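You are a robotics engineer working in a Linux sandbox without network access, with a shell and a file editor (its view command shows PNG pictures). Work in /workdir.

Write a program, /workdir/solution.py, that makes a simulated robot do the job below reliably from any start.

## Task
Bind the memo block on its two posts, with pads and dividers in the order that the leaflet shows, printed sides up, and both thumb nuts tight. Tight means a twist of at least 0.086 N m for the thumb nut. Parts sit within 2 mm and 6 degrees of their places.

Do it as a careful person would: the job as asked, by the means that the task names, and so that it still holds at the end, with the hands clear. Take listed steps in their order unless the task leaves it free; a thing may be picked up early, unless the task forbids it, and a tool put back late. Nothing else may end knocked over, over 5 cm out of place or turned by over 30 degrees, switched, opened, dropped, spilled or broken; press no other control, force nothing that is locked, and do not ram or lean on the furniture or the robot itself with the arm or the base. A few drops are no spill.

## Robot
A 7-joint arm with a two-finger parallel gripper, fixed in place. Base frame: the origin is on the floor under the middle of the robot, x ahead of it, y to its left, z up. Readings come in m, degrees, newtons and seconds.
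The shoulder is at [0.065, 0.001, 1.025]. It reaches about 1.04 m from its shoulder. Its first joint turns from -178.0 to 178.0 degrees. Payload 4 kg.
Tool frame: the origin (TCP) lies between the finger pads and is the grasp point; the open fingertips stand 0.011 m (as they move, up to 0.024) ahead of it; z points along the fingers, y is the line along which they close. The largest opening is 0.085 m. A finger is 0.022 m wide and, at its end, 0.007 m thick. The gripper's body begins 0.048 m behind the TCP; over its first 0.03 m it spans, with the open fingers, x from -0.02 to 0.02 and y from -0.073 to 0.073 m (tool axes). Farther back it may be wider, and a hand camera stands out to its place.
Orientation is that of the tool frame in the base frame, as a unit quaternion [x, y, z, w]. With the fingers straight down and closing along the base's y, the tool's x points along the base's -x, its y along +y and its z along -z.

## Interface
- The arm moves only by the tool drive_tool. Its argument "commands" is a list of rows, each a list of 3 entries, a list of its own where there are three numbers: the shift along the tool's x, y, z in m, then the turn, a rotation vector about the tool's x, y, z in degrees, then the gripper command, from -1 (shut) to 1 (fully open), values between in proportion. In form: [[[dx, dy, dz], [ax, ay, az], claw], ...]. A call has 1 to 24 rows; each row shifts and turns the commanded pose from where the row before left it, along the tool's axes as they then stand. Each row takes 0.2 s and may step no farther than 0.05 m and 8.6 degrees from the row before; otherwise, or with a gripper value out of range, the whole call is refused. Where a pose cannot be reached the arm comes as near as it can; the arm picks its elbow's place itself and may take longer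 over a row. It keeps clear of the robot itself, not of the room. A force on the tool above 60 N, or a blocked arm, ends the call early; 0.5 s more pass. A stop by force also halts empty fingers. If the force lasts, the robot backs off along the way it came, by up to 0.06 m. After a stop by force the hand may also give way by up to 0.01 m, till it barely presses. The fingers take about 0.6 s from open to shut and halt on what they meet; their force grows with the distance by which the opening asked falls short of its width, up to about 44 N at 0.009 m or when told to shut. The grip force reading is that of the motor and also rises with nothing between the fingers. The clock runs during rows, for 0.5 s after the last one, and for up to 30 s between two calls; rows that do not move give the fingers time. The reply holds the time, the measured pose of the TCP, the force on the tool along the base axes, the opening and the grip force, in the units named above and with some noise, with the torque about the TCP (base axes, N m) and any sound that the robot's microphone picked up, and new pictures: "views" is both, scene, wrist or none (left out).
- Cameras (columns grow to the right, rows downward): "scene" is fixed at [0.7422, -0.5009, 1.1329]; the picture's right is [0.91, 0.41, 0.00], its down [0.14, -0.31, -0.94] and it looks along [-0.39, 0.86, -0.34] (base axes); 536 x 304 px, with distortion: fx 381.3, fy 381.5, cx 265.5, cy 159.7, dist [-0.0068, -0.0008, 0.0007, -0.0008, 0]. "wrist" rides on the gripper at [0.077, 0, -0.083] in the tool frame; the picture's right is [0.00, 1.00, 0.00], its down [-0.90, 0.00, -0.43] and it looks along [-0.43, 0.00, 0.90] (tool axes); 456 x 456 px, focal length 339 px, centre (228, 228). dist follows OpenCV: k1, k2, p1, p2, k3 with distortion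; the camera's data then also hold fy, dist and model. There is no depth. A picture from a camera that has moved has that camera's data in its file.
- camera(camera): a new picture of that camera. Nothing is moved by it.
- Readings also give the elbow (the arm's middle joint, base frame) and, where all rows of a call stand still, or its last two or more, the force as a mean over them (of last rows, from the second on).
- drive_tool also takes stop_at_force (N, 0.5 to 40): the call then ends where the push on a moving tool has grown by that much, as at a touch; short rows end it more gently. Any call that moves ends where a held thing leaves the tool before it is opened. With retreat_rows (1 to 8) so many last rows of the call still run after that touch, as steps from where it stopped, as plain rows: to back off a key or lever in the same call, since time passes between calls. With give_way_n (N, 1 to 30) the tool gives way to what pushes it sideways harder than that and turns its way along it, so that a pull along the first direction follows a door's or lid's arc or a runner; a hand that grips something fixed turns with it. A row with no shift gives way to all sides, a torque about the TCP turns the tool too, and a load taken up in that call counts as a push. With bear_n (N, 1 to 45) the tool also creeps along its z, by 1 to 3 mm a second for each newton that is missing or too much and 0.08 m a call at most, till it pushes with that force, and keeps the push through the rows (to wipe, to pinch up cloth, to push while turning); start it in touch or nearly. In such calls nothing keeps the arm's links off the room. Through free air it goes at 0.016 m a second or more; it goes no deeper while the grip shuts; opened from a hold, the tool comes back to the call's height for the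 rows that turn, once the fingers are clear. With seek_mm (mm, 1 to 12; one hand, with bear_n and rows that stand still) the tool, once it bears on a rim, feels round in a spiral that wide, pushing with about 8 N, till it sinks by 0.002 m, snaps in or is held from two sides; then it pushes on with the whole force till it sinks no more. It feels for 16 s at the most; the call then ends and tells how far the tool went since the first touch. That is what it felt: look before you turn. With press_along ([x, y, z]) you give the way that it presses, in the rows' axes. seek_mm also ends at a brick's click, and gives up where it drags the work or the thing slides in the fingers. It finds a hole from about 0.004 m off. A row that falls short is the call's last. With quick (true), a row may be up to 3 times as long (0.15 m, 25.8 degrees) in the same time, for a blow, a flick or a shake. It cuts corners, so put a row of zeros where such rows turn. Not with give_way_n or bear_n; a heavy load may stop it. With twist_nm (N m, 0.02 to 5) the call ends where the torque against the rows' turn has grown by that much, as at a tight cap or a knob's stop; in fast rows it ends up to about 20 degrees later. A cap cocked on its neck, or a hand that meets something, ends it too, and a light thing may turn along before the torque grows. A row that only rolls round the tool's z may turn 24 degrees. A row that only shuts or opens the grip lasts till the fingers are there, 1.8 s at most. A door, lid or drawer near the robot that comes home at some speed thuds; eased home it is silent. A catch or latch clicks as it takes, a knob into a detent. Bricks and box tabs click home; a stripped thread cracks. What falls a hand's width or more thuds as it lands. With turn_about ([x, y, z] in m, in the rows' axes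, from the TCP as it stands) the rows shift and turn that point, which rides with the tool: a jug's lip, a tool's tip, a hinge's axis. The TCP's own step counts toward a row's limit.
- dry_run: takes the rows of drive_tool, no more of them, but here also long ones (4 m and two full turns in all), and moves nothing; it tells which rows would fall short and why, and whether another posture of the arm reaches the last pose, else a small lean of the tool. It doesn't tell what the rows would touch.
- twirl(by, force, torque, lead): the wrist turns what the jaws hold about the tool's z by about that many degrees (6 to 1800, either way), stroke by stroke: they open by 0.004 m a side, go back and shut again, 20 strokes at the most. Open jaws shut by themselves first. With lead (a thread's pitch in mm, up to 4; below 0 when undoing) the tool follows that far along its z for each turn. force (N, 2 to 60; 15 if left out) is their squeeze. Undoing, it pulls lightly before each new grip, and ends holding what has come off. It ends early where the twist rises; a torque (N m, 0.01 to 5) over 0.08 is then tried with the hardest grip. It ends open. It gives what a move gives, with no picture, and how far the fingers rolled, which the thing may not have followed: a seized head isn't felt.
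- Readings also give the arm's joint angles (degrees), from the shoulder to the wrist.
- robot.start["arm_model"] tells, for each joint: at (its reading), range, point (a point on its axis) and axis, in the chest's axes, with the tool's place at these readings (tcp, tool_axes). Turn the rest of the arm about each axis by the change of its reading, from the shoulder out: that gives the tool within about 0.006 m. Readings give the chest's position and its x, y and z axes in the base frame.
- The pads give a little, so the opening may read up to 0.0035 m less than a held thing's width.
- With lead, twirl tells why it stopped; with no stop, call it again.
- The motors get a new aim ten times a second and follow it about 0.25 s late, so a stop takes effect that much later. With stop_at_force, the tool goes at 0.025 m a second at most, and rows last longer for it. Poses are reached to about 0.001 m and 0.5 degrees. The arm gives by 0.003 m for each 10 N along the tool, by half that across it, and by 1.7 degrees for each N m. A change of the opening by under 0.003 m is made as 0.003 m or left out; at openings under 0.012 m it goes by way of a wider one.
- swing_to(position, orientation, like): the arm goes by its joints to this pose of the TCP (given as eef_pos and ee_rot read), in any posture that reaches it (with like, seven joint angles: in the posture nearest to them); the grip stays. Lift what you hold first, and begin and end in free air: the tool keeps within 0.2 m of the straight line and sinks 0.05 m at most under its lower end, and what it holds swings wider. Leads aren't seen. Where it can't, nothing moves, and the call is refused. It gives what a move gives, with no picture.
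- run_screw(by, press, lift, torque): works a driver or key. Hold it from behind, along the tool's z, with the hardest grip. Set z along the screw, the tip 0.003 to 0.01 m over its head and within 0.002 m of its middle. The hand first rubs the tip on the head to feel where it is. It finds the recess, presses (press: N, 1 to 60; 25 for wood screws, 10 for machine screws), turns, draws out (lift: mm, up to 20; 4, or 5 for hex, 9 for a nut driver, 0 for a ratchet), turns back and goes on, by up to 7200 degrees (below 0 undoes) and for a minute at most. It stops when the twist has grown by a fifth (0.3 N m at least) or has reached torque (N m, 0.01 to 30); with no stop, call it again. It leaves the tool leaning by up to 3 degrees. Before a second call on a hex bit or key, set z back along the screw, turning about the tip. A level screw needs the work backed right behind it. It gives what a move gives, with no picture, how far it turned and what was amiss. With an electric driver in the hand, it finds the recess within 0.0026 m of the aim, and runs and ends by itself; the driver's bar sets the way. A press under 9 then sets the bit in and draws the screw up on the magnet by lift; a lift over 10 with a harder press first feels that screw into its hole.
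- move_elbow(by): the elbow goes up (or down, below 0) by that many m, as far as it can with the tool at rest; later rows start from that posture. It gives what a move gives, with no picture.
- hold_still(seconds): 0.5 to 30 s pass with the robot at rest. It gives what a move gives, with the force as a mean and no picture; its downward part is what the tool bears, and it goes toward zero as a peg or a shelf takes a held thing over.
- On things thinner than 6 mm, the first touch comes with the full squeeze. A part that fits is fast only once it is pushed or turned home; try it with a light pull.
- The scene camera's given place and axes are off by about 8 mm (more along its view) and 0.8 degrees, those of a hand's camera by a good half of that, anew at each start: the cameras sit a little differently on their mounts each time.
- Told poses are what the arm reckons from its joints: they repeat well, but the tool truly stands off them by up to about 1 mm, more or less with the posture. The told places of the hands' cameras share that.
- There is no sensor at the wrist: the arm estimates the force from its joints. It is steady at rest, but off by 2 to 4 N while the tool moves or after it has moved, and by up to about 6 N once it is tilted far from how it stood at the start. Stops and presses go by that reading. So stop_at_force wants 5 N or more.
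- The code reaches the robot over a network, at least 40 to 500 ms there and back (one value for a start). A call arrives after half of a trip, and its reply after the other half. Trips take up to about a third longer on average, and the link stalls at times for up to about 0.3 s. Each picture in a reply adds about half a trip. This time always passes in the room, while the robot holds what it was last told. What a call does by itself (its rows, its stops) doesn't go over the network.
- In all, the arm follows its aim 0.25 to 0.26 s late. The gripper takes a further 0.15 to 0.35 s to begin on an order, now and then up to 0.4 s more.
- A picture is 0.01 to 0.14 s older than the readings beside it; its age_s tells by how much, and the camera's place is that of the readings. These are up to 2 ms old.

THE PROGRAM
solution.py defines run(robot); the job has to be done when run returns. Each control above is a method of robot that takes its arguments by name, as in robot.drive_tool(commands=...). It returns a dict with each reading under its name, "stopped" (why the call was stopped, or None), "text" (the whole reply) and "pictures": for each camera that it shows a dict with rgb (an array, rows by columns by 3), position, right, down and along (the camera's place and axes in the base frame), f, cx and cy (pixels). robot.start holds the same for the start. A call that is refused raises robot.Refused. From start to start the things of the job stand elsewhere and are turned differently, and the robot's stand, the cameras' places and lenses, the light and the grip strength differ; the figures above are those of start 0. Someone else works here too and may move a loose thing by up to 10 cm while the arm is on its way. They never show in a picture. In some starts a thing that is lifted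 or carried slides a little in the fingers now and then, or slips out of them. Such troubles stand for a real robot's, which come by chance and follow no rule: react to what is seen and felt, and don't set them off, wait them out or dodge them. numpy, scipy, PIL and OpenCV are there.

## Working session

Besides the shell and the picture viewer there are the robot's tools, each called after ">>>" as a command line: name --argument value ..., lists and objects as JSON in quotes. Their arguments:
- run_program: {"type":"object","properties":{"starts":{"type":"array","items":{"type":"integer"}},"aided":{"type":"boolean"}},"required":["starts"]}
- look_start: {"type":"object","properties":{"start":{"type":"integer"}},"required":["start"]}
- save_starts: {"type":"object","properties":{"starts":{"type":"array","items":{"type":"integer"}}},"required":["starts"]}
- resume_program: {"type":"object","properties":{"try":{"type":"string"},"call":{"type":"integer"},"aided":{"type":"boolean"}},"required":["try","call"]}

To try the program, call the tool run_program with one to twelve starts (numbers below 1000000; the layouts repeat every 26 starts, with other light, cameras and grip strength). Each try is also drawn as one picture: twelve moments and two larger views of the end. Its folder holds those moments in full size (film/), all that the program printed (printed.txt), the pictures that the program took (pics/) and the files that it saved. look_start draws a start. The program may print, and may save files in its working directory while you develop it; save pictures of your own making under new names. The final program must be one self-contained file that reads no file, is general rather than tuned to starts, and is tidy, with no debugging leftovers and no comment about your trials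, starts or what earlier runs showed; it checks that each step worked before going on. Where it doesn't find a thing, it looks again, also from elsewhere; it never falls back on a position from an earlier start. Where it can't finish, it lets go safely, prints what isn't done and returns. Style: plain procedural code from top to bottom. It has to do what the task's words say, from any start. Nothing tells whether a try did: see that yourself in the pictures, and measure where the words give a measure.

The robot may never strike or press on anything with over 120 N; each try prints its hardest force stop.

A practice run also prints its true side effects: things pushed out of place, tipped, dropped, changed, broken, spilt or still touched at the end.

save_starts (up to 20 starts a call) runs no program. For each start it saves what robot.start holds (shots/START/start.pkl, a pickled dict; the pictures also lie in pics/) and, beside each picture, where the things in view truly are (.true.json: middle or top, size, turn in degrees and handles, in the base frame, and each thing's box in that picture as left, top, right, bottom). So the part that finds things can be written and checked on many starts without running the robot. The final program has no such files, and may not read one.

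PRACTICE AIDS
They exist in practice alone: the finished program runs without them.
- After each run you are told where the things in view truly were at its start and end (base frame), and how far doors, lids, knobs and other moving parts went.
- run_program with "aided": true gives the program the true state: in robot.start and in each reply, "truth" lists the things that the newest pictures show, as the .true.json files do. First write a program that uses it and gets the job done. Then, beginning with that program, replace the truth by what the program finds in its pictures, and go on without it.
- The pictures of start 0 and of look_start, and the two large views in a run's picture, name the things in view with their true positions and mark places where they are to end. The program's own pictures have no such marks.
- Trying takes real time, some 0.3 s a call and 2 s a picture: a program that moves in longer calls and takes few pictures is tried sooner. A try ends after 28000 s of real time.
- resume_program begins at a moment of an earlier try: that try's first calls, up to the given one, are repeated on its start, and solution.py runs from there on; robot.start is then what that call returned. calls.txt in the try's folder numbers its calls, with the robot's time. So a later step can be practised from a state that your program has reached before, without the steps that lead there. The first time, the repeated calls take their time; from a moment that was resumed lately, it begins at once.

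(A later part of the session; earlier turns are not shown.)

View /workdir/tmp/m.png

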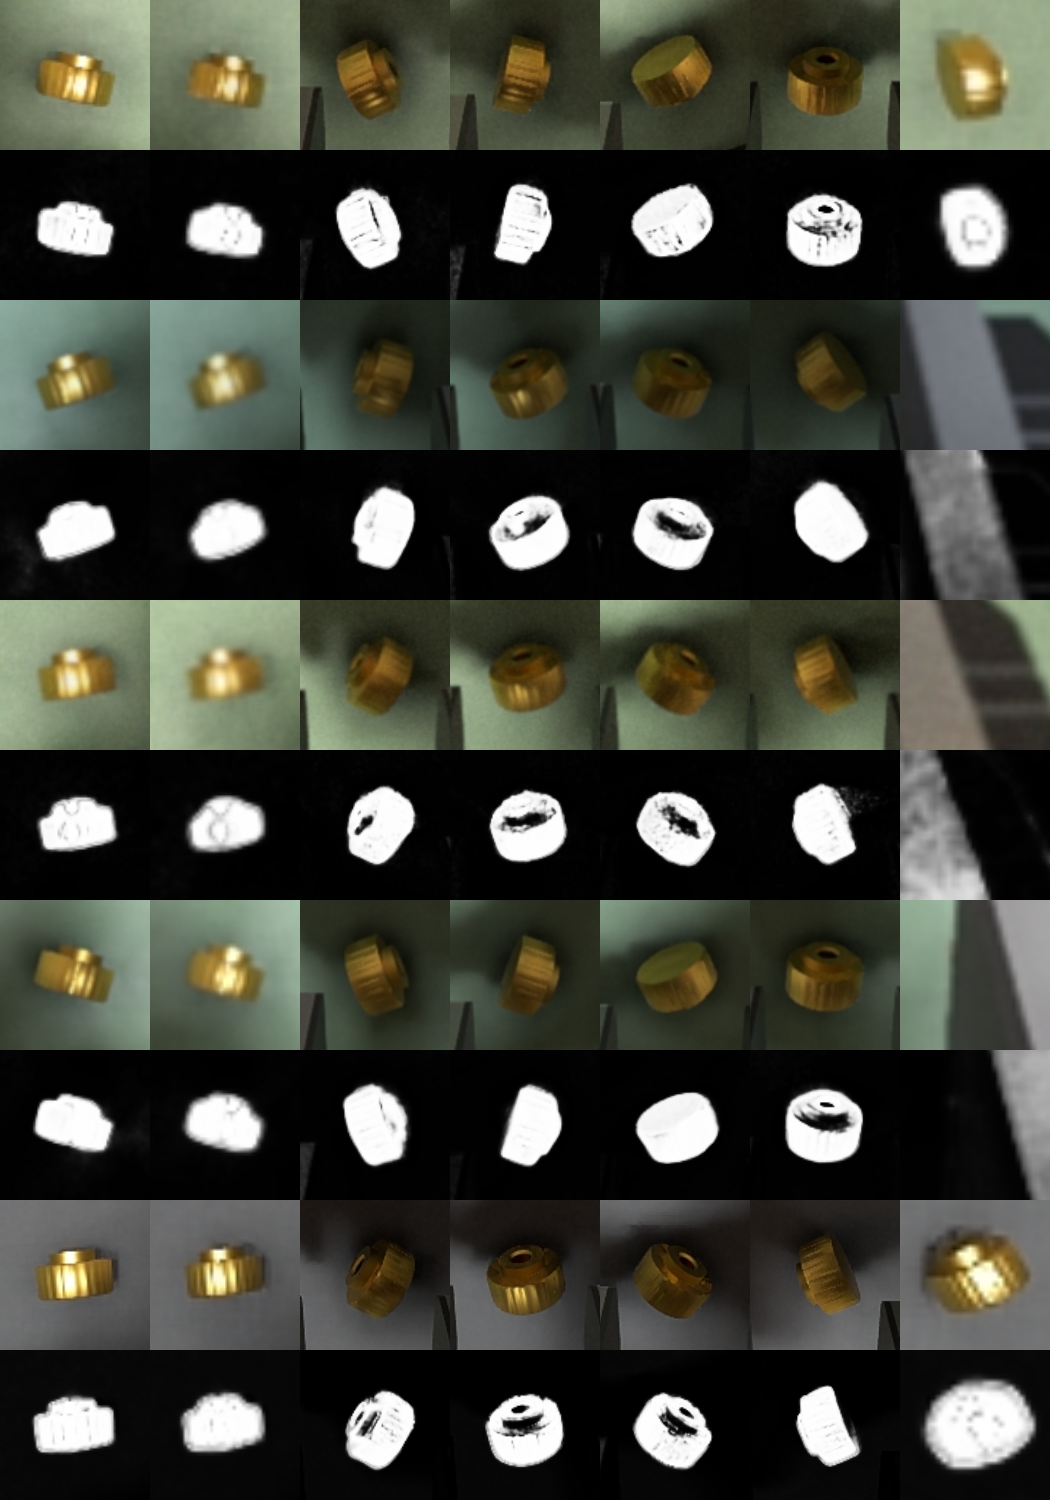

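```bash
cd /workdir; wc -l src/*; cat src/a_head.py src/b_things.py src/c_geom.py src/d_arm.py
```

```text
    31 src/a_head.py
    41 src/b_things.py
    90 src/c_geom.py
   126 src/d_arm.py
    95 src/e_cam.py
    74 src/f_shapes.py
    53 src/g_see.py
   170 src/h_find.py
   299 src/i_scene.py
   393 src/j_plan.py
   516 src/k_steps.py
    41 src/t_collect.py
    15 src/t_creep.py
    17 src/t_flip.py
    61 src/t_mech.py
    15 src/t_mech2.py
    24 src/t_mech3.py
    31 src/t_mech4.py
    37 src/t_mech5.py
    69 src/z_debug.py
  2198 total
"""Binds the memo block: stacks its parts on the two posts and tightens both thumb nuts."""
from types import SimpleNamespace as Record

import cv2
import numpy as np
from scipy.optimize import least_squares, linear_sum_assignment
from scipy.spatial.transform import Rotation

MM = 0.001
UP = np.array([0.0, 0.0, 1.0])
TABLE_Z = 0.74

# The arm and its hand, in the tool's axes where they belong to the tool.
SHOULDER = np.array([0.06, 0.0, 1.025])
UPPER_ARM, FOREARM, WRIST_TO_TCP = 0.4208, 0.3143, 0.3095
WRIST_RANGE = (0.285, 0.722)
MAX_ROLL, MIN_BEND = 160.0, 7.0
FULL_GAP = 0.085
TIP_BY_GAP = np.array([[0, 12, 25, 42, 51, 55, 68, 85], [23.9, 24.0, 23.7, 22.2, 20.8, 20.1, 16.8, 10.8]]) * MM
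FINGERTIP_EDGES = np.array([[(-6, 0, 0), (6, 0, 0)], [(9.5, 0.5, -1.2), (9.5, 3, -1.2)], [(-11, 0, -7), (-11, 0, -20)]]) * MM
CAMERA_AT = np.array([0.077, 0.0, -0.0833])
CAMERA_AXES = Rotation.from_euler('xyz', [-25.48, 0, 90], degrees=True).as_matrix()


# How things are handled.
OPEN_BY = 0.01
SQUEEZE_BY = 0.0065
HOVER, CARRY_HEIGHT = 0.006, 0.024
TOPPLE, NUT_TIPPING = 112.0, (-20.0, 60.0)
NUT_TWIST = 0.17
THREAD_LEAD, FULL_TURNS = 0.8, 5.7

# Colours from shade to full light, as log(red / green), log(blue / green) and log(green), less those of the table.
COLOURS = {
    'table': [(0.07, -0.13, -1.5), (0.02, -0.04, -0.6), (0.0, 0.0, -0.1), (0.0, 0.0, 0.3)],
    'grey': [(0.22, 0.1, -2.2), (0.17, 0.17, -1.1), (0.15, 0.19, -0.6), (0.15, 0.2, -0.2)],
    'white': [(0.22, 0.07, -0.5), (0.18, 0.12, 0.1), (0.17, 0.15, 0.4), (0.17, 0.15, 0.7)],
    'wood': [(0.45, -0.08, -1.9), (0.42, -0.05, -1.2), (0.38, -0.02, -0.8), (0.33, 0.02, -0.55)],
    'blue': [(0.06, 0.25, -1.3), (0.0, 0.31, -0.8), (-0.04, 0.35, -0.1), (-0.04, 0.35, 0.45)],
    'green': [(0.03, -0.29, -1.2), (-0.01, -0.21, -0.6), (-0.04, -0.15, 0.0), (-0.03, -0.11, 0.5)],
    'yellow': [(0.38, -0.63, -1.1), (0.33, -0.54, -0.5), (0.25, -0.41, 0.2), (0.23, -0.37, 0.65)],
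    'orange': [(0.63, -0.4, -1.3), (0.54, -0.3, -0.6), (0.45, -0.23, 0.1), (0.42, -0.21, 0.45)],
    'pink': [(0.6, 0.16, -1.3), (0.54, 0.23, -0.6), (0.45, 0.27, 0.1), (0.42, 0.27, 0.4)],
    'purple': [(0.55, 0.6, -1.8), (0.49, 0.63, -1.2), (0.43, 0.67, -0.6), (0.41, 0.65, 0.0)],
    'teal': [(-0.5, 0.0, -1.5), (-0.53, 0.05, -0.9), (-0.59, 0.14, -0.1), (-0.55, 0.14, 0.3)],
    'red': [(1.28, 0.02, -2.4), (1.2, 0.05, -1.8), (1.06, 0.15, -1.2), (0.99, 0.18, -0.4)],
    'cream': [(0.33, -0.1, -1.0), (0.28, -0.06, -0.4), (0.22, 0.02, 0.1), (0.2, 0.03, 0.6)],
    'brass': [(0.45, -0.8, -1.9), (0.42, -0.72, -0.9), (0.34, -0.55, 0.05), (0.17, -0.1, 0.5)],
}
LABELS = list(COLOURS) + ['glare']
BRASSY = ('brass', 'yellow', 'glare')
PALE = ('white', 'cream', 'wood', 'grey', 'glare')
PADS = ('blue', 'green', 'yellow', 'orange', 'pink')
TAB_MIDDLES = {'white': -0.042, 'red': -0.014, 'teal': 0.014, 'purple': 0.042}
POST_X, POST_Y, POST_TOP = 0.036, 0.019, 0.0405
HOLE_Y = 0.017
RULED_LINES = 0.00625 - 0.00682 * np.arange(5)
BASE_HEIGHT, BOARD_HEIGHT, RAIL_HEIGHT = 0.026, 0.006, 0.007
RAILS = [(x, y) for x in (-0.123, -0.027, 0.027, 0.123) for y in (-0.092, 0.0, 0.092)]
SLOTS = [(x, y) for x in (-0.075, 0.075) for y in (-0.092, 0.0, 0.092)]
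PINS = [(-0.105, -0.092), (-0.045, -0.092), (0.045, 0.092), (0.105, 0.092)]
SHEET_COLOURS = [LABELS.index(c) for c in (*PADS, *TAB_MIDDLES, 'cream', 'brass')]

# How far a fit may move a thing, along and about its own axes.
FREE = (0.02, 0.02, 0.02, 0.4, 0.4, 0.4)
NEARLY_LEVEL = (0.02, 0.02, 0.0005, 0.006, 0.006, 0.4)
LEVEL = (0.02, 0.02, 0.00003, 0.0002, 0.0002, 0.4)
UNCALIBRATED = (0.02, 0.02, 0.02, 0.003, 0.003, 0.1)
UPRIGHT = (0.02, 0.02, 0.02, 0.0002, 0.0002, 0.0002)
IN_FINGERS = (0.02, 0.001, 0.02, 0.002, 0.4, 0.01)
SAGGING = (0.0003, 0.0003, 0.02, 0.0002, 0.0002, 0.0002)
FIXED = (1e-7,) * 6

# ---------------------------------------------------------------- geometry

def unit(v):
    return v / np.maximum(np.linalg.norm(v, axis=-1, keepdims=True), 1e-12)


def wrap(degrees):
    return (degrees + 180.0) % 360.0 - 180.0


def turn(axis, degrees):
    return Rotation.from_euler(axis, degrees, degrees=True).as_matrix()


def pose(position, axes=np.eye(3)):
    T = np.eye(4)
    T[:3, :3], T[:3, 3] = axes, position
    return T


def inverse(T):
    return pose(-T[:3, :3].T @ T[:3, 3], T[:3, :3].T)


def apply(T, points):
    return np.asarray(points) @ T[:3, :3].T + T[:3, 3]


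def shifted(T, by):
    return pose(T[:3, 3] + by, T[:3, :3])


def nudged(T, step):
    """The pose moved by a shift and a rotation vector, both in its own axes."""
    return T @ pose(step[:3], Rotation.from_rotvec(step[3:]).as_matrix())


def heading(v):
    return np.degrees(np.arctan2(v[1], v[0]))


def toward(degrees):
    return np.array([np.cos(np.radians(degrees)), np.sin(np.radians(degrees)), 0.0])


def bearing(point):
    return heading(point - SHOULDER)


def angle_between(a, b):
    return np.degrees(np.arccos(np.clip(unit(a) @ unit(b), -1, 1)))


def fingers_down(yaw, lean=0.0):
    """Tool axes with the camera toward yaw; a lean takes the wrist away from the camera's side."""
    return turn('z', yaw) @ np.diag([1.0, -1.0, -1.0]) @ turn('y', lean)


def yaw_of(T):
    """Where the tool's x would point if the tool were stood upright the shortest way."""
    return heading((T[0, 0] - T[1, 1], T[1, 0] + T[0, 1]))


def wrist_of(T):
    return T[:3, 3] - WRIST_TO_TCP * T[:3, 2]


def roll_of(T):
    """How far the camera is turned from pointing away from the robot: about the last joint's angle."""
    return wrap(yaw_of(T) - bearing(wrist_of(T)))


def bend_of(T):
    """How far the hand points below the line of the forearm, with the elbow up. Near zero the wrist flips."""
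    arm = wrist_of(T) - SHOULDER
    span = np.linalg.norm(arm)
    forearm = np.arcsin(arm[2] / span) - np.arccos(np.clip((FOREARM ** 2 + span ** 2 - UPPER_ARM ** 2) / (2 * FOREARM * span), -1, 1))
    return np.degrees(forearm - np.arctan2(T[2, 2], T[:3, 2] @ toward(heading(arm))))


def reachable(T, leeway=0.0):
    span = np.linalg.norm(wrist_of(T) - SHOULDER)
    return (WRIST_RANGE[0] - leeway < span < WRIST_RANGE[1] + leeway and abs(roll_of(T)) < MAX_ROLL + 500 * leeway
            and bend_of(T) > MIN_BEND - 500 * leeway)


def tip_ahead(gap):
    return np.interp(gap, *TIP_BY_GAP)



# ---------------------------------------------------------------- moving the arm

def tool_pose(reading):
    return pose(reading['eef_pos'], Rotation.from_quat(reading['ee_rot']).as_matrix())


def note(job, reading, aim=None):
    """Keeps a reply, and the pose that the arm is now commanded to: the aim, or else the measured one."""
    job.reading, job.tool = reading, shifted(tool_pose(reading), job.bias)
    job.aim = job.tool if aim is None else aim


def off_aim(job):
    off = inverse(job.aim) @ job.tool
    return max(np.linalg.norm(off[:3, 3]), 0.1 * Rotation.from_matrix(off[:3, :3]).magnitude())


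def drive(job, path, **options):
    """One call with a row for each pose. A stop leaves the arm commanded to where it is."""
    rows, claw = [], float(np.clip(2 * job.gap / FULL_GAP - 1, -1, 1))
    for before, T in zip([job.aim, *path], path):
        step = inverse(before) @ T
        rows.append([step[:3, 3].tolist(), Rotation.from_matrix(step[:3, :3]).as_rotvec(degrees=True).tolist(), claw])
    reading = job.robot.drive_tool(commands=rows, **{'views': 'none', **options})
    note(job, reading, None if reading['stopped'] else path[-1])
    return not reading['stopped']


def between(A, B, step=0.04):
    """Poses along the straight line from A to B. The tool keeps its lean and turns the way that its last joint allows."""
    yaw, end_yaw = yaw_of(A), yaw_of(B)
    swing = roll_of(B) - roll_of(A) + wrap(bearing(wrist_of(B)) - bearing(wrist_of(A)))
    lean = turn('z', -yaw) @ A[:3, :3]
    change = Rotation.from_matrix(turn('z', -end_yaw) @ B[:3, :3] @ lean.T).as_rotvec()
    rotation = abs(swing) + np.degrees(np.linalg.norm(change))
    count = int(max(1, np.ceil(np.linalg.norm(B[:3, 3] - A[:3, 3]) / step), np.ceil(rotation / 8.0)))
    return [pose(A[:3, 3] + k * (B[:3, 3] - A[:3, 3]), turn('z', yaw + k * swing) @ Rotation.from_rotvec(k * change).as_matrix() @ lean)
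            for k in np.arange(1, count + 1) / count]


def through(start, *goals, step=0.04):
    path = [start]
    for goal in goals:
        path += between(path[-1], goal, step)
    return path[1:]


def follow(job, path, gap=None, **options):
    """Drives through the poses. Tells whether the arm got to the last one unhindered."""
    job.gap = job.gap if gap is None else gap
    for first in range(0, len(path), 24):
        if not drive(job, path[first:first + 24], **options):
            return False
        if off_aim(job) > 2 * MM and not drive(job, [job.aim] * 2):
            return False
        if off_aim(job) > 5 * MM:
            job.aim = job.tool
            return False
    return True


def move(job, *goals, gap=None, step=0.04, **options):
    return follow(job, through(job.aim, *goals, step=step), gap, **options)


def set_gap(job, gap):
    follow(job, [job.aim] * 3, gap)


def feel(job, shift, force=6.0):
    """Goes slowly by this shift, or till the hand touches something. Tells how far short it has stopped."""
    goal = job.tool[:3, 3] + shift
    move(job, shifted(job.aim, shift), step=0.004, stop_at_force=force)
    return unit(shift) @ (goal - job.tool[:3, 3])


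def settle_at(job, goal):
    """Moves to the goal and makes up for what the joints' friction leaves over."""
    move(job, goal, step=0.02)
    for _ in range(4):
        drive(job, [job.aim])
        miss = inverse(job.tool) @ goal
        turned = Rotation.from_matrix(miss[:3, :3])
        if not 0.5 * MM < max(np.linalg.norm(miss[:3, 3]), 0.06 * turned.magnitude()) < 6 * MM:
            break
        move(job, nudged(job.aim, 0.6 * np.r_[miss[:3, 3], turned.as_rotvec()]))


def ease_down(job, goal, spots, depth):
    """Sinks to this depth under the goal in short steps, and steers these spots of the tool along their plumb lines.
    Tells how far down the tool has come when it is there or is held up."""
    lag = job.tool[2, 3] - job.aim[2, 3]
    for count in range(36):
        now, sunk = apply(job.tool, spots), goal[2, 3] - job.tool[2, 3]
        if sunk > depth - 0.5 * MM or job.tool[2, 3] - job.aim[2, 3] - lag > 2.2 * MM:
            break
        miss, middle, line = (apply(goal, spots) - now) * (1, 1, 0), now.mean(axis=0), now[-1] - now[0]
        twist = np.degrees(np.cross(line, miss[-1] - miss[0])[2] / max(line @ line, MM ** 2))
        astray = np.linalg.norm(miss, axis=1).max() > 0.45 * MM and HOVER - 0.0025 < sunk < HOVER + 0.001 and count < 24
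        step = 0.45 * miss.mean(axis=0) - (0.1 if astray else 1.0) * MM * UP
        if not drive(job, [pose(middle + step, turn('z', 0.45 * twist)) @ pose(-middle) @ job.aim]):
            break
    return goal[2, 3] - job.tool[2, 3]


def swing(job, goal):
    """Goes by the joints to a pose in free air, with the elbow up, or else straight there."""
    like = [float(angle) for angle in (bearing(wrist_of(goal)), 10, 0, 90, 0, 70, roll_of(goal))]
    try:
        note(job, job.robot.swing_to(position=goal[:3, 3].tolist(), orientation=Rotation.from_matrix(goal[:3, :3]).as_quat().tolist(),
                                     like=like), goal)
    except job.robot.Refused:
        move(job, goal)


def raise_elbow(job):
    """Brings the elbow back up if it has sunk toward the table."""
    if job.reading['elbow'][2] < SHOULDER[2] - 0.05:
        note(job, job.robot.move_elbow(by=0.2), job.aim)


def holding(job):
    """Whether the fingers are still shut on the thing that was picked up."""
    return job.held is not None and -4 * MM < job.reading['finger_gap'] - 2 * job.held.half[1] < 0.02 and job.reading['grip_force'] > 4
```

```bash
cd /workdir; cat src/e_cam.py src/f_shapes.py src/g_see.py
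```

```text
# ---------------------------------------------------------------- pictures

def make_view(picture, gap):
    """A picture with the told place of its camera and a mask of what the fingers leave free."""
    axes = Rotation.from_matrix(np.c_[picture['right'], picture['down'], picture['along']]).as_matrix()
    told = pose(picture['position'], axes)
    view = Record(rgb=np.asarray(picture['rgb'], np.float32), told=told, camera=told, f=picture['f'],
                  centre=np.array([picture['cx'], picture['cy']]) - 0.5)
    view.tool = told @ inverse(pose(CAMERA_AT, CAMERA_AXES))
    view.gap = gap
    return view


def project(view, points):
    local = apply(inverse(view.camera), points)
    return view.centre + view.f * local[..., :2] / np.maximum(local[..., 2:], 0.005)


def rays(camera, view, pixels):
    return unit(np.c_[(pixels - view.centre) / view.f, np.ones(len(pixels))] @ camera[:3, :3].T)


def sample(image, pixels):
    """The image's values at the pixels, which form an array of rows by columns by 2; zero outside."""
    return cv2.remap(image, pixels.astype(np.float32), None, cv2.INTER_LINEAR)


def crossing(pair, mount):
    """For spots that two views share: by how much their rays miss each other, and where they cross."""
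    A, B = nudged(pair.a.told, mount), nudged(pair.b.told, mount)
    ray_a, ray_b = rays(A, pair.a, pair.at_a), rays(B, pair.b, pair.at_b)
    normal, baseline = np.cross(ray_a, ray_b), B[:3, 3] - A[:3, 3]
    size = np.linalg.norm(normal, axis=1) + 1e-9
    depth = np.sum(np.cross(baseline, ray_b) * normal, axis=1) / size ** 2
    return normal @ baseline / size, A[:3, 3] + depth[:, None] * ray_a


def shared_spots(views):
    """Matches small features between all pairs of views."""
    sift = cv2.SIFT_create(contrastThreshold=0.015)
    spots, pairs = [], []
    for view in views:
        grey = cv2.cvtColor(view.rgb.astype(np.uint8), cv2.COLOR_RGB2GRAY)
        points, looks = sift.detectAndCompute(grey, cv2.erode(clear_of(view, ()), np.ones((15, 15))).astype(np.uint8))
        at = np.array([point.pt for point in points]) - 0.25
        for other, other_at, other_looks in spots:
            found = [m for m, second in cv2.BFMatcher().knnMatch(looks, other_looks, 2) if m.distance < 0.7 * second.distance]
            pair = Record(a=view, b=other, at_a=at[[m.queryIdx for m in found]], at_b=other_at[[m.trainIdx for m in found]])
            miss, places = crossing(pair, np.zeros(6))
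            good = (abs(miss) < 0.02) & (abs(places[:, 2] - TABLE_Z - 0.13) < 0.17)
            good &= np.linalg.norm(places - view.told[:3, 3], axis=1) > 0.12
            pair.at_a, pair.at_b = pair.at_a[good], pair.at_b[good]
            pairs.append(pair)
        spots.append((view, at, looks))
    return [pair for pair in pairs if len(pair.at_a) > 3]


def find_fingertips(views):
    """The two open fingertips in the camera's told axes, and the rays along which the views show them."""
    view, shifts = views[0], grid((20, 20), 0.2)[..., :2].reshape(201, 201, 2)
    edges = np.mean([np.linalg.norm(np.gradient(v.rgb, axis=(0, 1)), axis=(0, 3)) ** 0.5 for v in views], axis=0)
    outline = np.vstack([np.linspace(start, end, 8) for start, end in FINGERTIP_EDGES])
    tips, seen = [], []
    for side in (-1, 1):
        points = apply(view.tool, (outline + (0, view.gap / 2, tip_ahead(view.gap))) * (1, side, 1))
        score = sum(sample(edges, pixel + shifts) for pixel in project(view, points))
        tips.append(points.mean(axis=0))
        seen.append(project(view, tips[-1]) + shifts.reshape(-1, 2)[np.argmax(score)])
    return apply(inverse(view.told), tips), rays(np.eye(4), view, np.array(seen))


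def fit_mount(views, pairs, level_pairs=(), level=0.0):
    """How the hand camera sits off its told place, as a shift and a turn in its own axes.
    The shared spots tell the turn, and with that the fingertips tell the shift. Spots of level pairs lie at that height."""
    def mount_with(turned):
        across = [np.eye(3) - np.outer(ray, ray) for ray in Rotation.from_rotvec(turned).apply(sights)]
        return np.r_[np.linalg.solve(sum(across), across[0] @ tips[0] + across[1] @ tips[1]), turned]

    def misses(turned):
        mount = mount_with(turned)
        heights = [crossing(pair, mount)[1][:, 2] - level for pair in level_pairs]
        apart = [crossing(pair, mount)[0] for pair in [*pairs, *level_pairs]]
        return np.concatenate(apart + heights + [turned / 40]) / MM

    mount = np.zeros(6)
    for tolerance in (4.0, 1.0, 0.3):
        tips, sights = find_fingertips(views)
        mount = mount_with(least_squares(misses, mount[3:], loss='cauchy', f_scale=tolerance, x_scale=0.01).x)
        for view in views:
            view.camera = nudged(view.told, mount)
    return mount




# ---------------------------------------------------------------- the things of the job

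def straight_rim(start, end, spacing):
    """Points along an edge that has the thing on its left, and their outward normals."""
    start, end = np.array([*start, 0.0]), np.array([*end, 0.0])
    count = max(2, int(np.linalg.norm(end - start) / spacing))
    points = start + np.linspace(0, 1, count + 2)[1:-1, None] * (end - start)
    return np.c_[points, np.tile(unit(np.cross(end - start, UP)), (count, 1))]


def round_rim(middle, radius, count, outward):
    spokes = np.array([toward(a) for a in np.arange(count) * 360 / count])
    return np.c_[np.array([*middle, 0.0]) + radius * spokes, spokes * outward]


def make_thing(name, colours, size, holes=(), bore=0.0031, tab=None):
    """A flat thing. Its pose is that of the middle of its top face; x is its length, and holes lie toward +y."""
    x, y = size[0] / 2, size[1] / 2
    bulge = [] if tab is None else [(tab - 0.012, -y), (tab - 0.012, -y - 0.008), (tab + 0.012, -y - 0.008), (tab + 0.012, -y)]
    corners = [(-x, -y), *bulge, (x, -y), (x, y), (-x, y)]
    rim = [straight_rim(a, b, x / 20) for a, b in zip(corners, corners[1:] + corners[:1])]
    if name == 'nut':
        rim = [round_rim((0, 0), x - 0.5 * MM, 48, 1)]
    shades = PALE if name in ('white', 'cover', 'strip', 'nut', 'base') else ()
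    return Record(name=name, colours=[LABELS.index(c) for c in colours], shades=[LABELS.index(c) for c in shades],
                  half=np.array([x, y]), thick=size[2], tab=tab, holes=np.array([(*h, 0.0) for h in holes]), rim=np.vstack(rim),
                  bores=np.vstack([np.zeros((0, 6))] + [round_rim(h, bore, 16, -1) for h in holes]),
                  pose=None, last_seen=None, upside_down=False, on_side=False, failed=[])


def make_parts():
    """The flat parts that go on the posts, by name."""
    holes = [(-POST_X, HOLE_Y), (POST_X, HOLE_Y)]
    parts = [make_thing(colour, [colour] + ['brass'] * (colour == 'yellow'), (0.12, 0.052, 0.004), holes) for colour in PADS]
    parts += [make_thing(colour, [colour] + ['glare'] * (colour == 'white'), (0.12, 0.052, 0.002), holes, tab=tab)
              for colour, tab in TAB_MIDDLES.items()]
    parts += [make_thing('cover', ['cream', 'glare'], (0.12, 0.052, 0.0024), holes),
              make_thing('strip', BRASSY, (0.112, 0.014, 0.002), [(-POST_X, 0), (POST_X, 0)], bore=0.0033)]
    return {part.name: part for part in parts}


def make_nut():
    return make_thing('nut', (*BRASSY, 'cream', 'white', 'orange'), (0.022, 0.022, 0.013))


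def turn_face(thing):
    """Notes that the thing's other face is up, and so its tab toward the other end."""
    thing.upside_down, thing.rim, thing.tab = not thing.upside_down, thing.rim * (-1, 1, 1, -1, 1, 1), thing.tab and -thing.tab


def grid(half, spacing):
    """Points that fill a rectangle about the origin, as rows by columns by 3."""
    x, y = (np.linspace(-h, h, 2 * int(round(h / spacing)) + 1) for h in half)
    return np.dstack([*np.meshgrid(x, y), np.zeros((len(y), len(x)))])


def corners_of(low, high):
    return np.array([(x, y, z) for x in (low[0], high[0]) for y in (low[1], high[1]) for z in (low[2], high[2])])


def box_of(thing, T):
    below = thing.half + [0, 0.008 * (thing.tab is not None)]
    return apply(T, corners_of([*-below, -thing.thick], [*thing.half, 0]))


def finger_boxes(gap):
    """The corners of the boxes that hold the fingers, in the tool's axes."""
    tip, inner = tip_ahead(gap), gap / 2
    boxes = [corners_of((-0.011, inner, tip - 0.038), (0.011, inner + 0.007, tip)),
             corners_of((-0.011, inner + 0.007, tip - 0.045), (0.011, inner + 0.018, tip - 0.014)),
             corners_of((-0.018, inner, tip - 0.075), (0.018, inner + 0.028, tip - 0.044))]
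    return boxes + [box * [1, -1, 1] for box in boxes]


# ---------------------------------------------------------------- colours

def log_colours(view):
    levels = np.log(cv2.GaussianBlur(view.rgb, (0, 0), 0.7) + 6)
    return np.dstack([levels[..., 0] - levels[..., 1], levels[..., 2] - levels[..., 1], levels[..., 1]])


def table_colour(views):
    """The green of the table in this light: the commonest greenish colour of the views."""
    pixels = np.vstack([log_colours(view)[::4, ::4].reshape(-1, 3) for view in views])
    pixels = pixels[(pixels[:, 0] < -0.04) & (pixels[:, 1] < -0.04) & (pixels[:, 2] > 4.0)]
    colour = np.median(pixels, axis=0)
    return np.median(pixels[np.linalg.norm(pixels[:, :2] - colour[:2], axis=1) < 0.06], axis=0)


def label_view(view, table):
    """Gives each pixel its odds of showing each colour. An overexposed channel may stand for more light than it shows."""
    red, blue, level = np.moveaxis(log_colours(view) - table.astype(np.float32), 2, 0)
    over = np.moveaxis(view.rgb - np.maximum(cv2.blur(view.rgb, (5, 5)).max(axis=(0, 1)), 225), 2, 0)
    glare = np.clip((np.median(over, axis=0) + 12) / 8, 0, 1) * np.clip((view.rgb.min(axis=2) - 180) / 30, 0, 1)
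    trust = 1 - 0.8 * np.clip((over + 20) / 10, 0, 1) * np.clip((-over.min(axis=0) - 10) / 10, 0, 1)
    spread, odds = 0.036 + 0.02 * np.clip(-level, 0, 2), []
    for name, shades in COLOURS.items():
        reds, blues, levels = np.array(shades, np.float32).T
        misses = np.array([np.interp(level, levels, reds) - red, 0 * level, np.interp(level, levels, blues) - blue], np.float32)
        brighter = -np.sum(misses * trust ** 2, axis=0) / np.sum(trust ** 2, axis=0)
        misses = np.minimum(misses + brighter, (misses + brighter) * trust)
        off = np.hypot(misses[0] - misses[1], misses[2] - misses[1])
        off = off / spread / (1 + 1.2 * np.hypot(reds[2] - 0.1, blues[2] - 0.05) * (name not in ('green', 'blue')))
        lit = level + np.maximum(brighter, 0) * (1 - trust[1])
        beyond = (lit - np.clip(lit, levels[0], levels[-1])) / 0.12
        odds.append((1 + (off ** 2 + beyond ** 2) / 6) ** -4)
    odds = np.array(odds) / (np.sum(odds, axis=0) + 0.004)
    glare *= 1 - odds[LABELS.index('pink')] - odds[LABELS.index('blue')]
    view.odds = np.round(np.concatenate([odds, glare[None]]) * 255).astype(np.uint8)


def odds_of(view, colours):
    return np.minimum(view.odds[colours].sum(axis=0, dtype=np.float32) / 255, 1)


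def clear_of(view, boxes):
    """A mask of the pixels that neither the fingers nor these boxes hide. With None for the boxes, nothing is hidden."""
    mask = np.ones(view.rgb.shape[:2], np.uint8)
    for box in [] if boxes is None else [*(apply(view.tool, b) for b in finger_boxes(view.gap)), *boxes]:
        depths = apply(inverse(view.camera), box)[:, 2] - 0.01
        cuts = [a + (b - a) * p / (p - q) for a, p in zip(box, depths) for b, q in zip(box, depths) if p > 0 > q]
        front = np.array([*box[depths > 0], *cuts])
        if len(front) > 2:
            cv2.fillConvexPoly(mask, cv2.convexHull(np.round(project(view, front)).astype(np.int32)), 0)
    return mask.astype(np.float32)
```

```bash
cd /workdir; cat src/h_find.py
```

```text
# ---------------------------------------------------------------- finding things in pictures

def mosaic(views, points, layers, hiders=()):
    """What the views show at these points: the mean of each layer (a picture made from a view), and where any view reaches."""
    sums, weights = np.zeros((len(layers), *points.shape[:2]), np.float32), np.zeros(points.shape[:2], np.float32)
    for view in views:
        pixels = project(view, points)
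        weight = sample(clear_of(view, hiders), pixels)
        for total, layer in zip(sums, layers):
            total += weight * sample(layer(view), pixels)
        weights += weight
    return (*(sums / np.maximum(weights, 1e-3)), weights > 0.5)


def stencils(thing, yaw, step, margin):
    """The thing's face and a band around it, as they lie at this yaw."""
    points = grid([np.ceil((np.hypot(*thing.half) + margin) / step) * step] * 2, step) @ turn('z', yaw)
    outside = (abs(points[..., :2]) - thing.half).max(axis=2)
    if thing.name == 'nut':
        outside = np.linalg.norm(points, axis=2) - thing.half[0]
    face, band = outside < -step / 4, (outside > step) & (outside < margin)
    return (face / face.sum()).astype(np.float32), (band / band.sum()).astype(np.float32)


def search(thing, points, face_score, band_score, yaws=None):
    """Slides the thing's outline over a mosaic of points; gives the best score and its pose."""
    step = points[0, 1, 0] - points[0, 0, 0]
    if yaws is None:
        yaws = [0] if thing.name == 'nut' else np.arange(0, 180, min(5, np.degrees(3 * step / thing.half[0])))
    found = []
    for yaw in yaws:
        face, band = stencils(thing, yaw, step, max(0.009, 4 * step))
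        score = (cv2.filter2D(face_score, -1, face, borderType=cv2.BORDER_CONSTANT)
                 + cv2.filter2D(band_score, -1, band, borderType=cv2.BORDER_CONSTANT))
        at = np.unravel_index(np.argmax(score), score.shape)
        found.append((float(score[at]), pose(points[at], turn('z', yaw))))
    return max(found, key=lambda entry: entry[0])


def edge_matches(thing, T, view, own, clear, reach, with_bores):
    """Looks across the thing's outline for the nearest edges at which its colour ends."""
    rim = np.vstack([thing.rim, thing.bores]) if with_bores else thing.rim
    points, normals = rim[:, :3].copy(), rim[:, 3:]
    side_shows = np.sum(normals * (apply(inverse(T), view.camera[:3, 3]) - points), axis=1) > 0
    top = project(view, apply(T, points))
    points[side_shows, 2] -= thing.thick * (thing.name not in ('nut', 'base'))
    pixels = project(view, apply(T, points))
    along = unit(project(view, apply(T, points + np.cross(UP, normals) * MM)) - pixels)
    across = along[:, ::-1] * [-1, 1]
    offsets = np.arange(-reach - 3, reach + 3.1, 0.5)
    lines = pixels[:, None] + offsets[:, None] * across[:, None]
    colours = sum(sample(view.rgb, lines + k * along[:, None]) for k in (-1, 0, 1)) / 3
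    slope = np.linalg.norm(colours[:, 2:] - colours[:, :-2], axis=2)
    slope = np.pad(slope, ((0, 0), (1, 1)), mode='edge')
    inside = sample(own, lines)
    inner, outer = (inside[:, :-12] + inside[:, 2:-10]) / 2, np.minimum(inside[:, 12:], inside[:, 10:-2])
    peak = (slope[:, 6:-6] >= slope[:, 5:-7]) & (slope[:, 6:-6] >= slope[:, 7:-5])
    score = peak * slope[:, 6:-6] * (0.1 + inner) * (1.25 - outer) / (1 + (offsets[6:-6] / reach) ** 2)
    rows, at = np.arange(len(points)), np.argmax(score, axis=1)
    before, middle, after = (slope[rows, at + 6 + k] for k in (-1, 0, 1))
    offset = offsets[at + 6] + 0.25 * (before - after) / np.minimum(before - 2 * middle + after, -1e-6)
    visible = sample(clear, lines[:, [0, len(offsets) // 2, -1]]).min(axis=1) > 0.99
    good = visible & (score[rows, at] > 3) & (inner[rows, at] > 0.2)
    side = np.abs(np.sum((pixels - top) * across, axis=1))
    weight = np.minimum(score[rows, at] / 12, 1) / (1 + np.minimum(side, 2))
    target = np.sum(pixels * across, axis=1) + offset
    return Record(view=view, points=points[good], across=across[good], target=target[good], weight=weight[good],
                  visible=visible.sum())


def fit(thing, T, views, hiders=(), slack=FREE, first_miss=0.008, with_bores=True):
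    """Moves a pose till the thing's outline lies on the edges in the views; slack is how far it may be off, in its own axes.
    Gives the pose and the share of the outline in sight that lies on edges."""
    looks = [(view, np.maximum(odds_of(view, thing.colours), 0.4 * odds_of(view, thing.shades)), clear_of(view, hiders)) for view in views]
    step, share = np.zeros(6), 0.0
    for miss in (first_miss, first_miss / 2, first_miss / 4, 0, 0):
        matches = []
        for view, own, clear in looks:
            reach = np.clip(round(miss * view.f / np.linalg.norm(view.camera[:3, 3] - T[:3, 3])), 2, 30)
            matches.append(edge_matches(thing, nudged(T, step), view, own, clear, reach, with_bores and miss < 0.003))

        def errors(step):
            moved = nudged(T, step)
            return [np.sum(project(m.view, apply(moved, m.points)) * m.across, axis=1) - m.target for m in matches]

        weights = np.concatenate([m.weight for m in matches])
        if len(weights) < 8:
            return T, 0.0
        for _ in range(4):
            error = np.concatenate(errors(step))
            slopes = np.array([np.concatenate(errors(step + d)) - error for d in np.eye(6) * 1e-5]).T / 1e-5
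            trust = weights ** 2 / (1 + (error / (0.5 + 250 * miss)) ** 2)
            prior = np.diag(1 / np.square(slack))
            step = step - np.linalg.solve(slopes.T @ (trust[:, None] * slopes) + prior, slopes.T @ (trust * error) + prior @ step)
        share = np.sum(abs(np.concatenate(errors(step))) < 1.2) / max(sum(m.visible for m in matches), len(thing.rim) / 3)
    return nudged(T, step), float(share)


def half_turned(T):
    return T @ pose(np.zeros(3), turn('z', 180))


def tab_share(thing, T, middle, views, hiders):
    """How much of a tab with its middle there would be of the thing's colours."""
    tab = grid((0.009, 0.002), 0.002) + [middle, -thing.half[1] - 0.005, 0]
    return mosaic(views, apply(T, tab), [lambda v: odds_of(v, thing.colours)], hiders)[0].mean()


def hole_evidence(thing, T, views, hiders=()):
    """How clearly the holes, and the tab if there is one, show where this pose has them."""
    spots = np.array([np.vstack([hole + round_rim((0, 0), radius, 12, 1)[:, :3] for radius in (0.001, 0.006)]) for hole in thing.holes])
    level, own, seen = mosaic(views, apply(T, spots), [lambda v: np.log(v.rgb.sum(axis=2) + 20),
                                                       lambda v: odds_of(v, thing.colours + thing.shades)], hiders)
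    contrast = np.abs(np.median(level[:, 12:], axis=1) - level[:, :12].mean(axis=1)).clip(0, 0.4)
    evidence = np.sum(contrast * own[:, 12:].mean(axis=1) * seen.all(axis=1))
    return evidence if thing.tab is None else evidence + 0.4 * tab_share(thing, T, thing.tab, views, hiders)


def face_share(thing, T, views, colours, hiders=(), extent=0.72):
    """The share of the thing's face in sight that has these colours."""
    shows, seen = mosaic(views, apply(T, grid(thing.half * extent, thing.half[1] / 8)), [lambda v: odds_of(v, colours)], hiders)
    return float(shows[seen].mean()) if seen.mean() > 0.1 else 0.0


def flowers_on(T, views, hiders):
    """For each third of a sheet that is in sight: whether it is speckled with colours, as the cover's printed side is."""
    layers = [lambda view, k=k: log_colours(view)[..., k].copy() for k in (0, 1)]
    *tints, seen = mosaic(views, apply(T, grid((0.056, 0.022), MM)), layers, hiders)
    speckle = np.hypot(*(cv2.GaussianBlur(tint, (0, 0), 1) - cv2.GaussianBlur(tint, (0, 0), 3) for tint in tints))
    seen = cv2.erode(seen.astype(np.uint8), np.ones((13, 13))) > 0
    least = 0.0024 / min(np.linalg.norm(view.camera[:3, 3] - T[:3, 3]) for view in views)
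    return [np.percentile(third[shown], 70) > least for third, shown in zip(np.array_split(speckle, 3, 1), np.array_split(seen, 3, 1))
            if shown.mean() > 0.4]


def lines_on(T, view):
    """How much darker than the paper a pad is where its ruled lines would be."""
    points = grid((0.052, 0.024), 0.0004)
    level, seen = mosaic([view], apply(T, points), [lambda v: np.log(v.rgb + 10).sum(axis=2)])
    dip, seen = (level[:-8] + level[8:]) / 2 - level[4:-4], seen[:-8] & seen[8:]
    profile = np.sum(dip.clip(-0.5, 0.5) * seen, axis=1) / np.maximum(seen.sum(axis=1), 1)
    return max(np.median(np.interp(way * RULED_LINES + shift, points[4:-4, 0, 1], profile))
               for way in (-1, 1) for shift in np.linspace(-0.0012, 0.0012, 13))


def bore_contrast(T, view):
    """How much darker than all its surroundings the darkest spot about the middle of a nut's top is, as a ratio."""
    ring = round_rim((0, 0), 0.0045, 12, 1)[:, :3]
    spots = grid((0.004, 0.004), 0.0005).reshape(-1, 1, 3) + np.vstack([0.4 * ring, ring])
    level = sample(view.rgb[..., 1].copy(), project(view, apply(T, spots))) + 5
    return np.max(np.percentile(level[:, 12:], 20, axis=1) / level[:, :12].mean(axis=1))


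def outline_scores(view, T, outline, shifts, clear):
    """How well an outline (points and their normals) lies on edges in the view, for each shift from the pose T."""
    points, normals = outline[:, :3], outline[:, 3:]
    along = unit(project(view, apply(T, points + np.cross(UP, normals) * MM)) - project(view, apply(T, points)))
    pixels, across = project(view, apply(T, points + shifts.reshape(-1, 1, 3))), 0.7 * along[:, ::-1] * [-1, 1]
    slope = np.linalg.norm(sample(view.rgb, pixels + across) - sample(view.rgb, pixels - across), axis=2)
    return np.mean(np.sqrt(slope) * sample(clear, pixels), axis=1).reshape(shifts.shape[:2])


def post_outline(view, tip, length):
    """The outline that the upper end of a post has in the view, in the axes of its tip."""
    away = heading(apply(inverse(tip), view.camera[:3, 3])) + 180
    spots = [(0.0017, 0, angle) for angle in range(0, 360, 45)] + [(0.0025, 0.001, away + angle) for angle in range(-80, 81, 10)]
    spots += [(0.0025, down, away + angle) for angle in (-90, 90) for down in np.linspace(0.001, length - 0.001, 10)]
    return np.array([(*(radius * toward(angle) - down * UP), *toward(angle)) for radius, down, angle in spots])
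```

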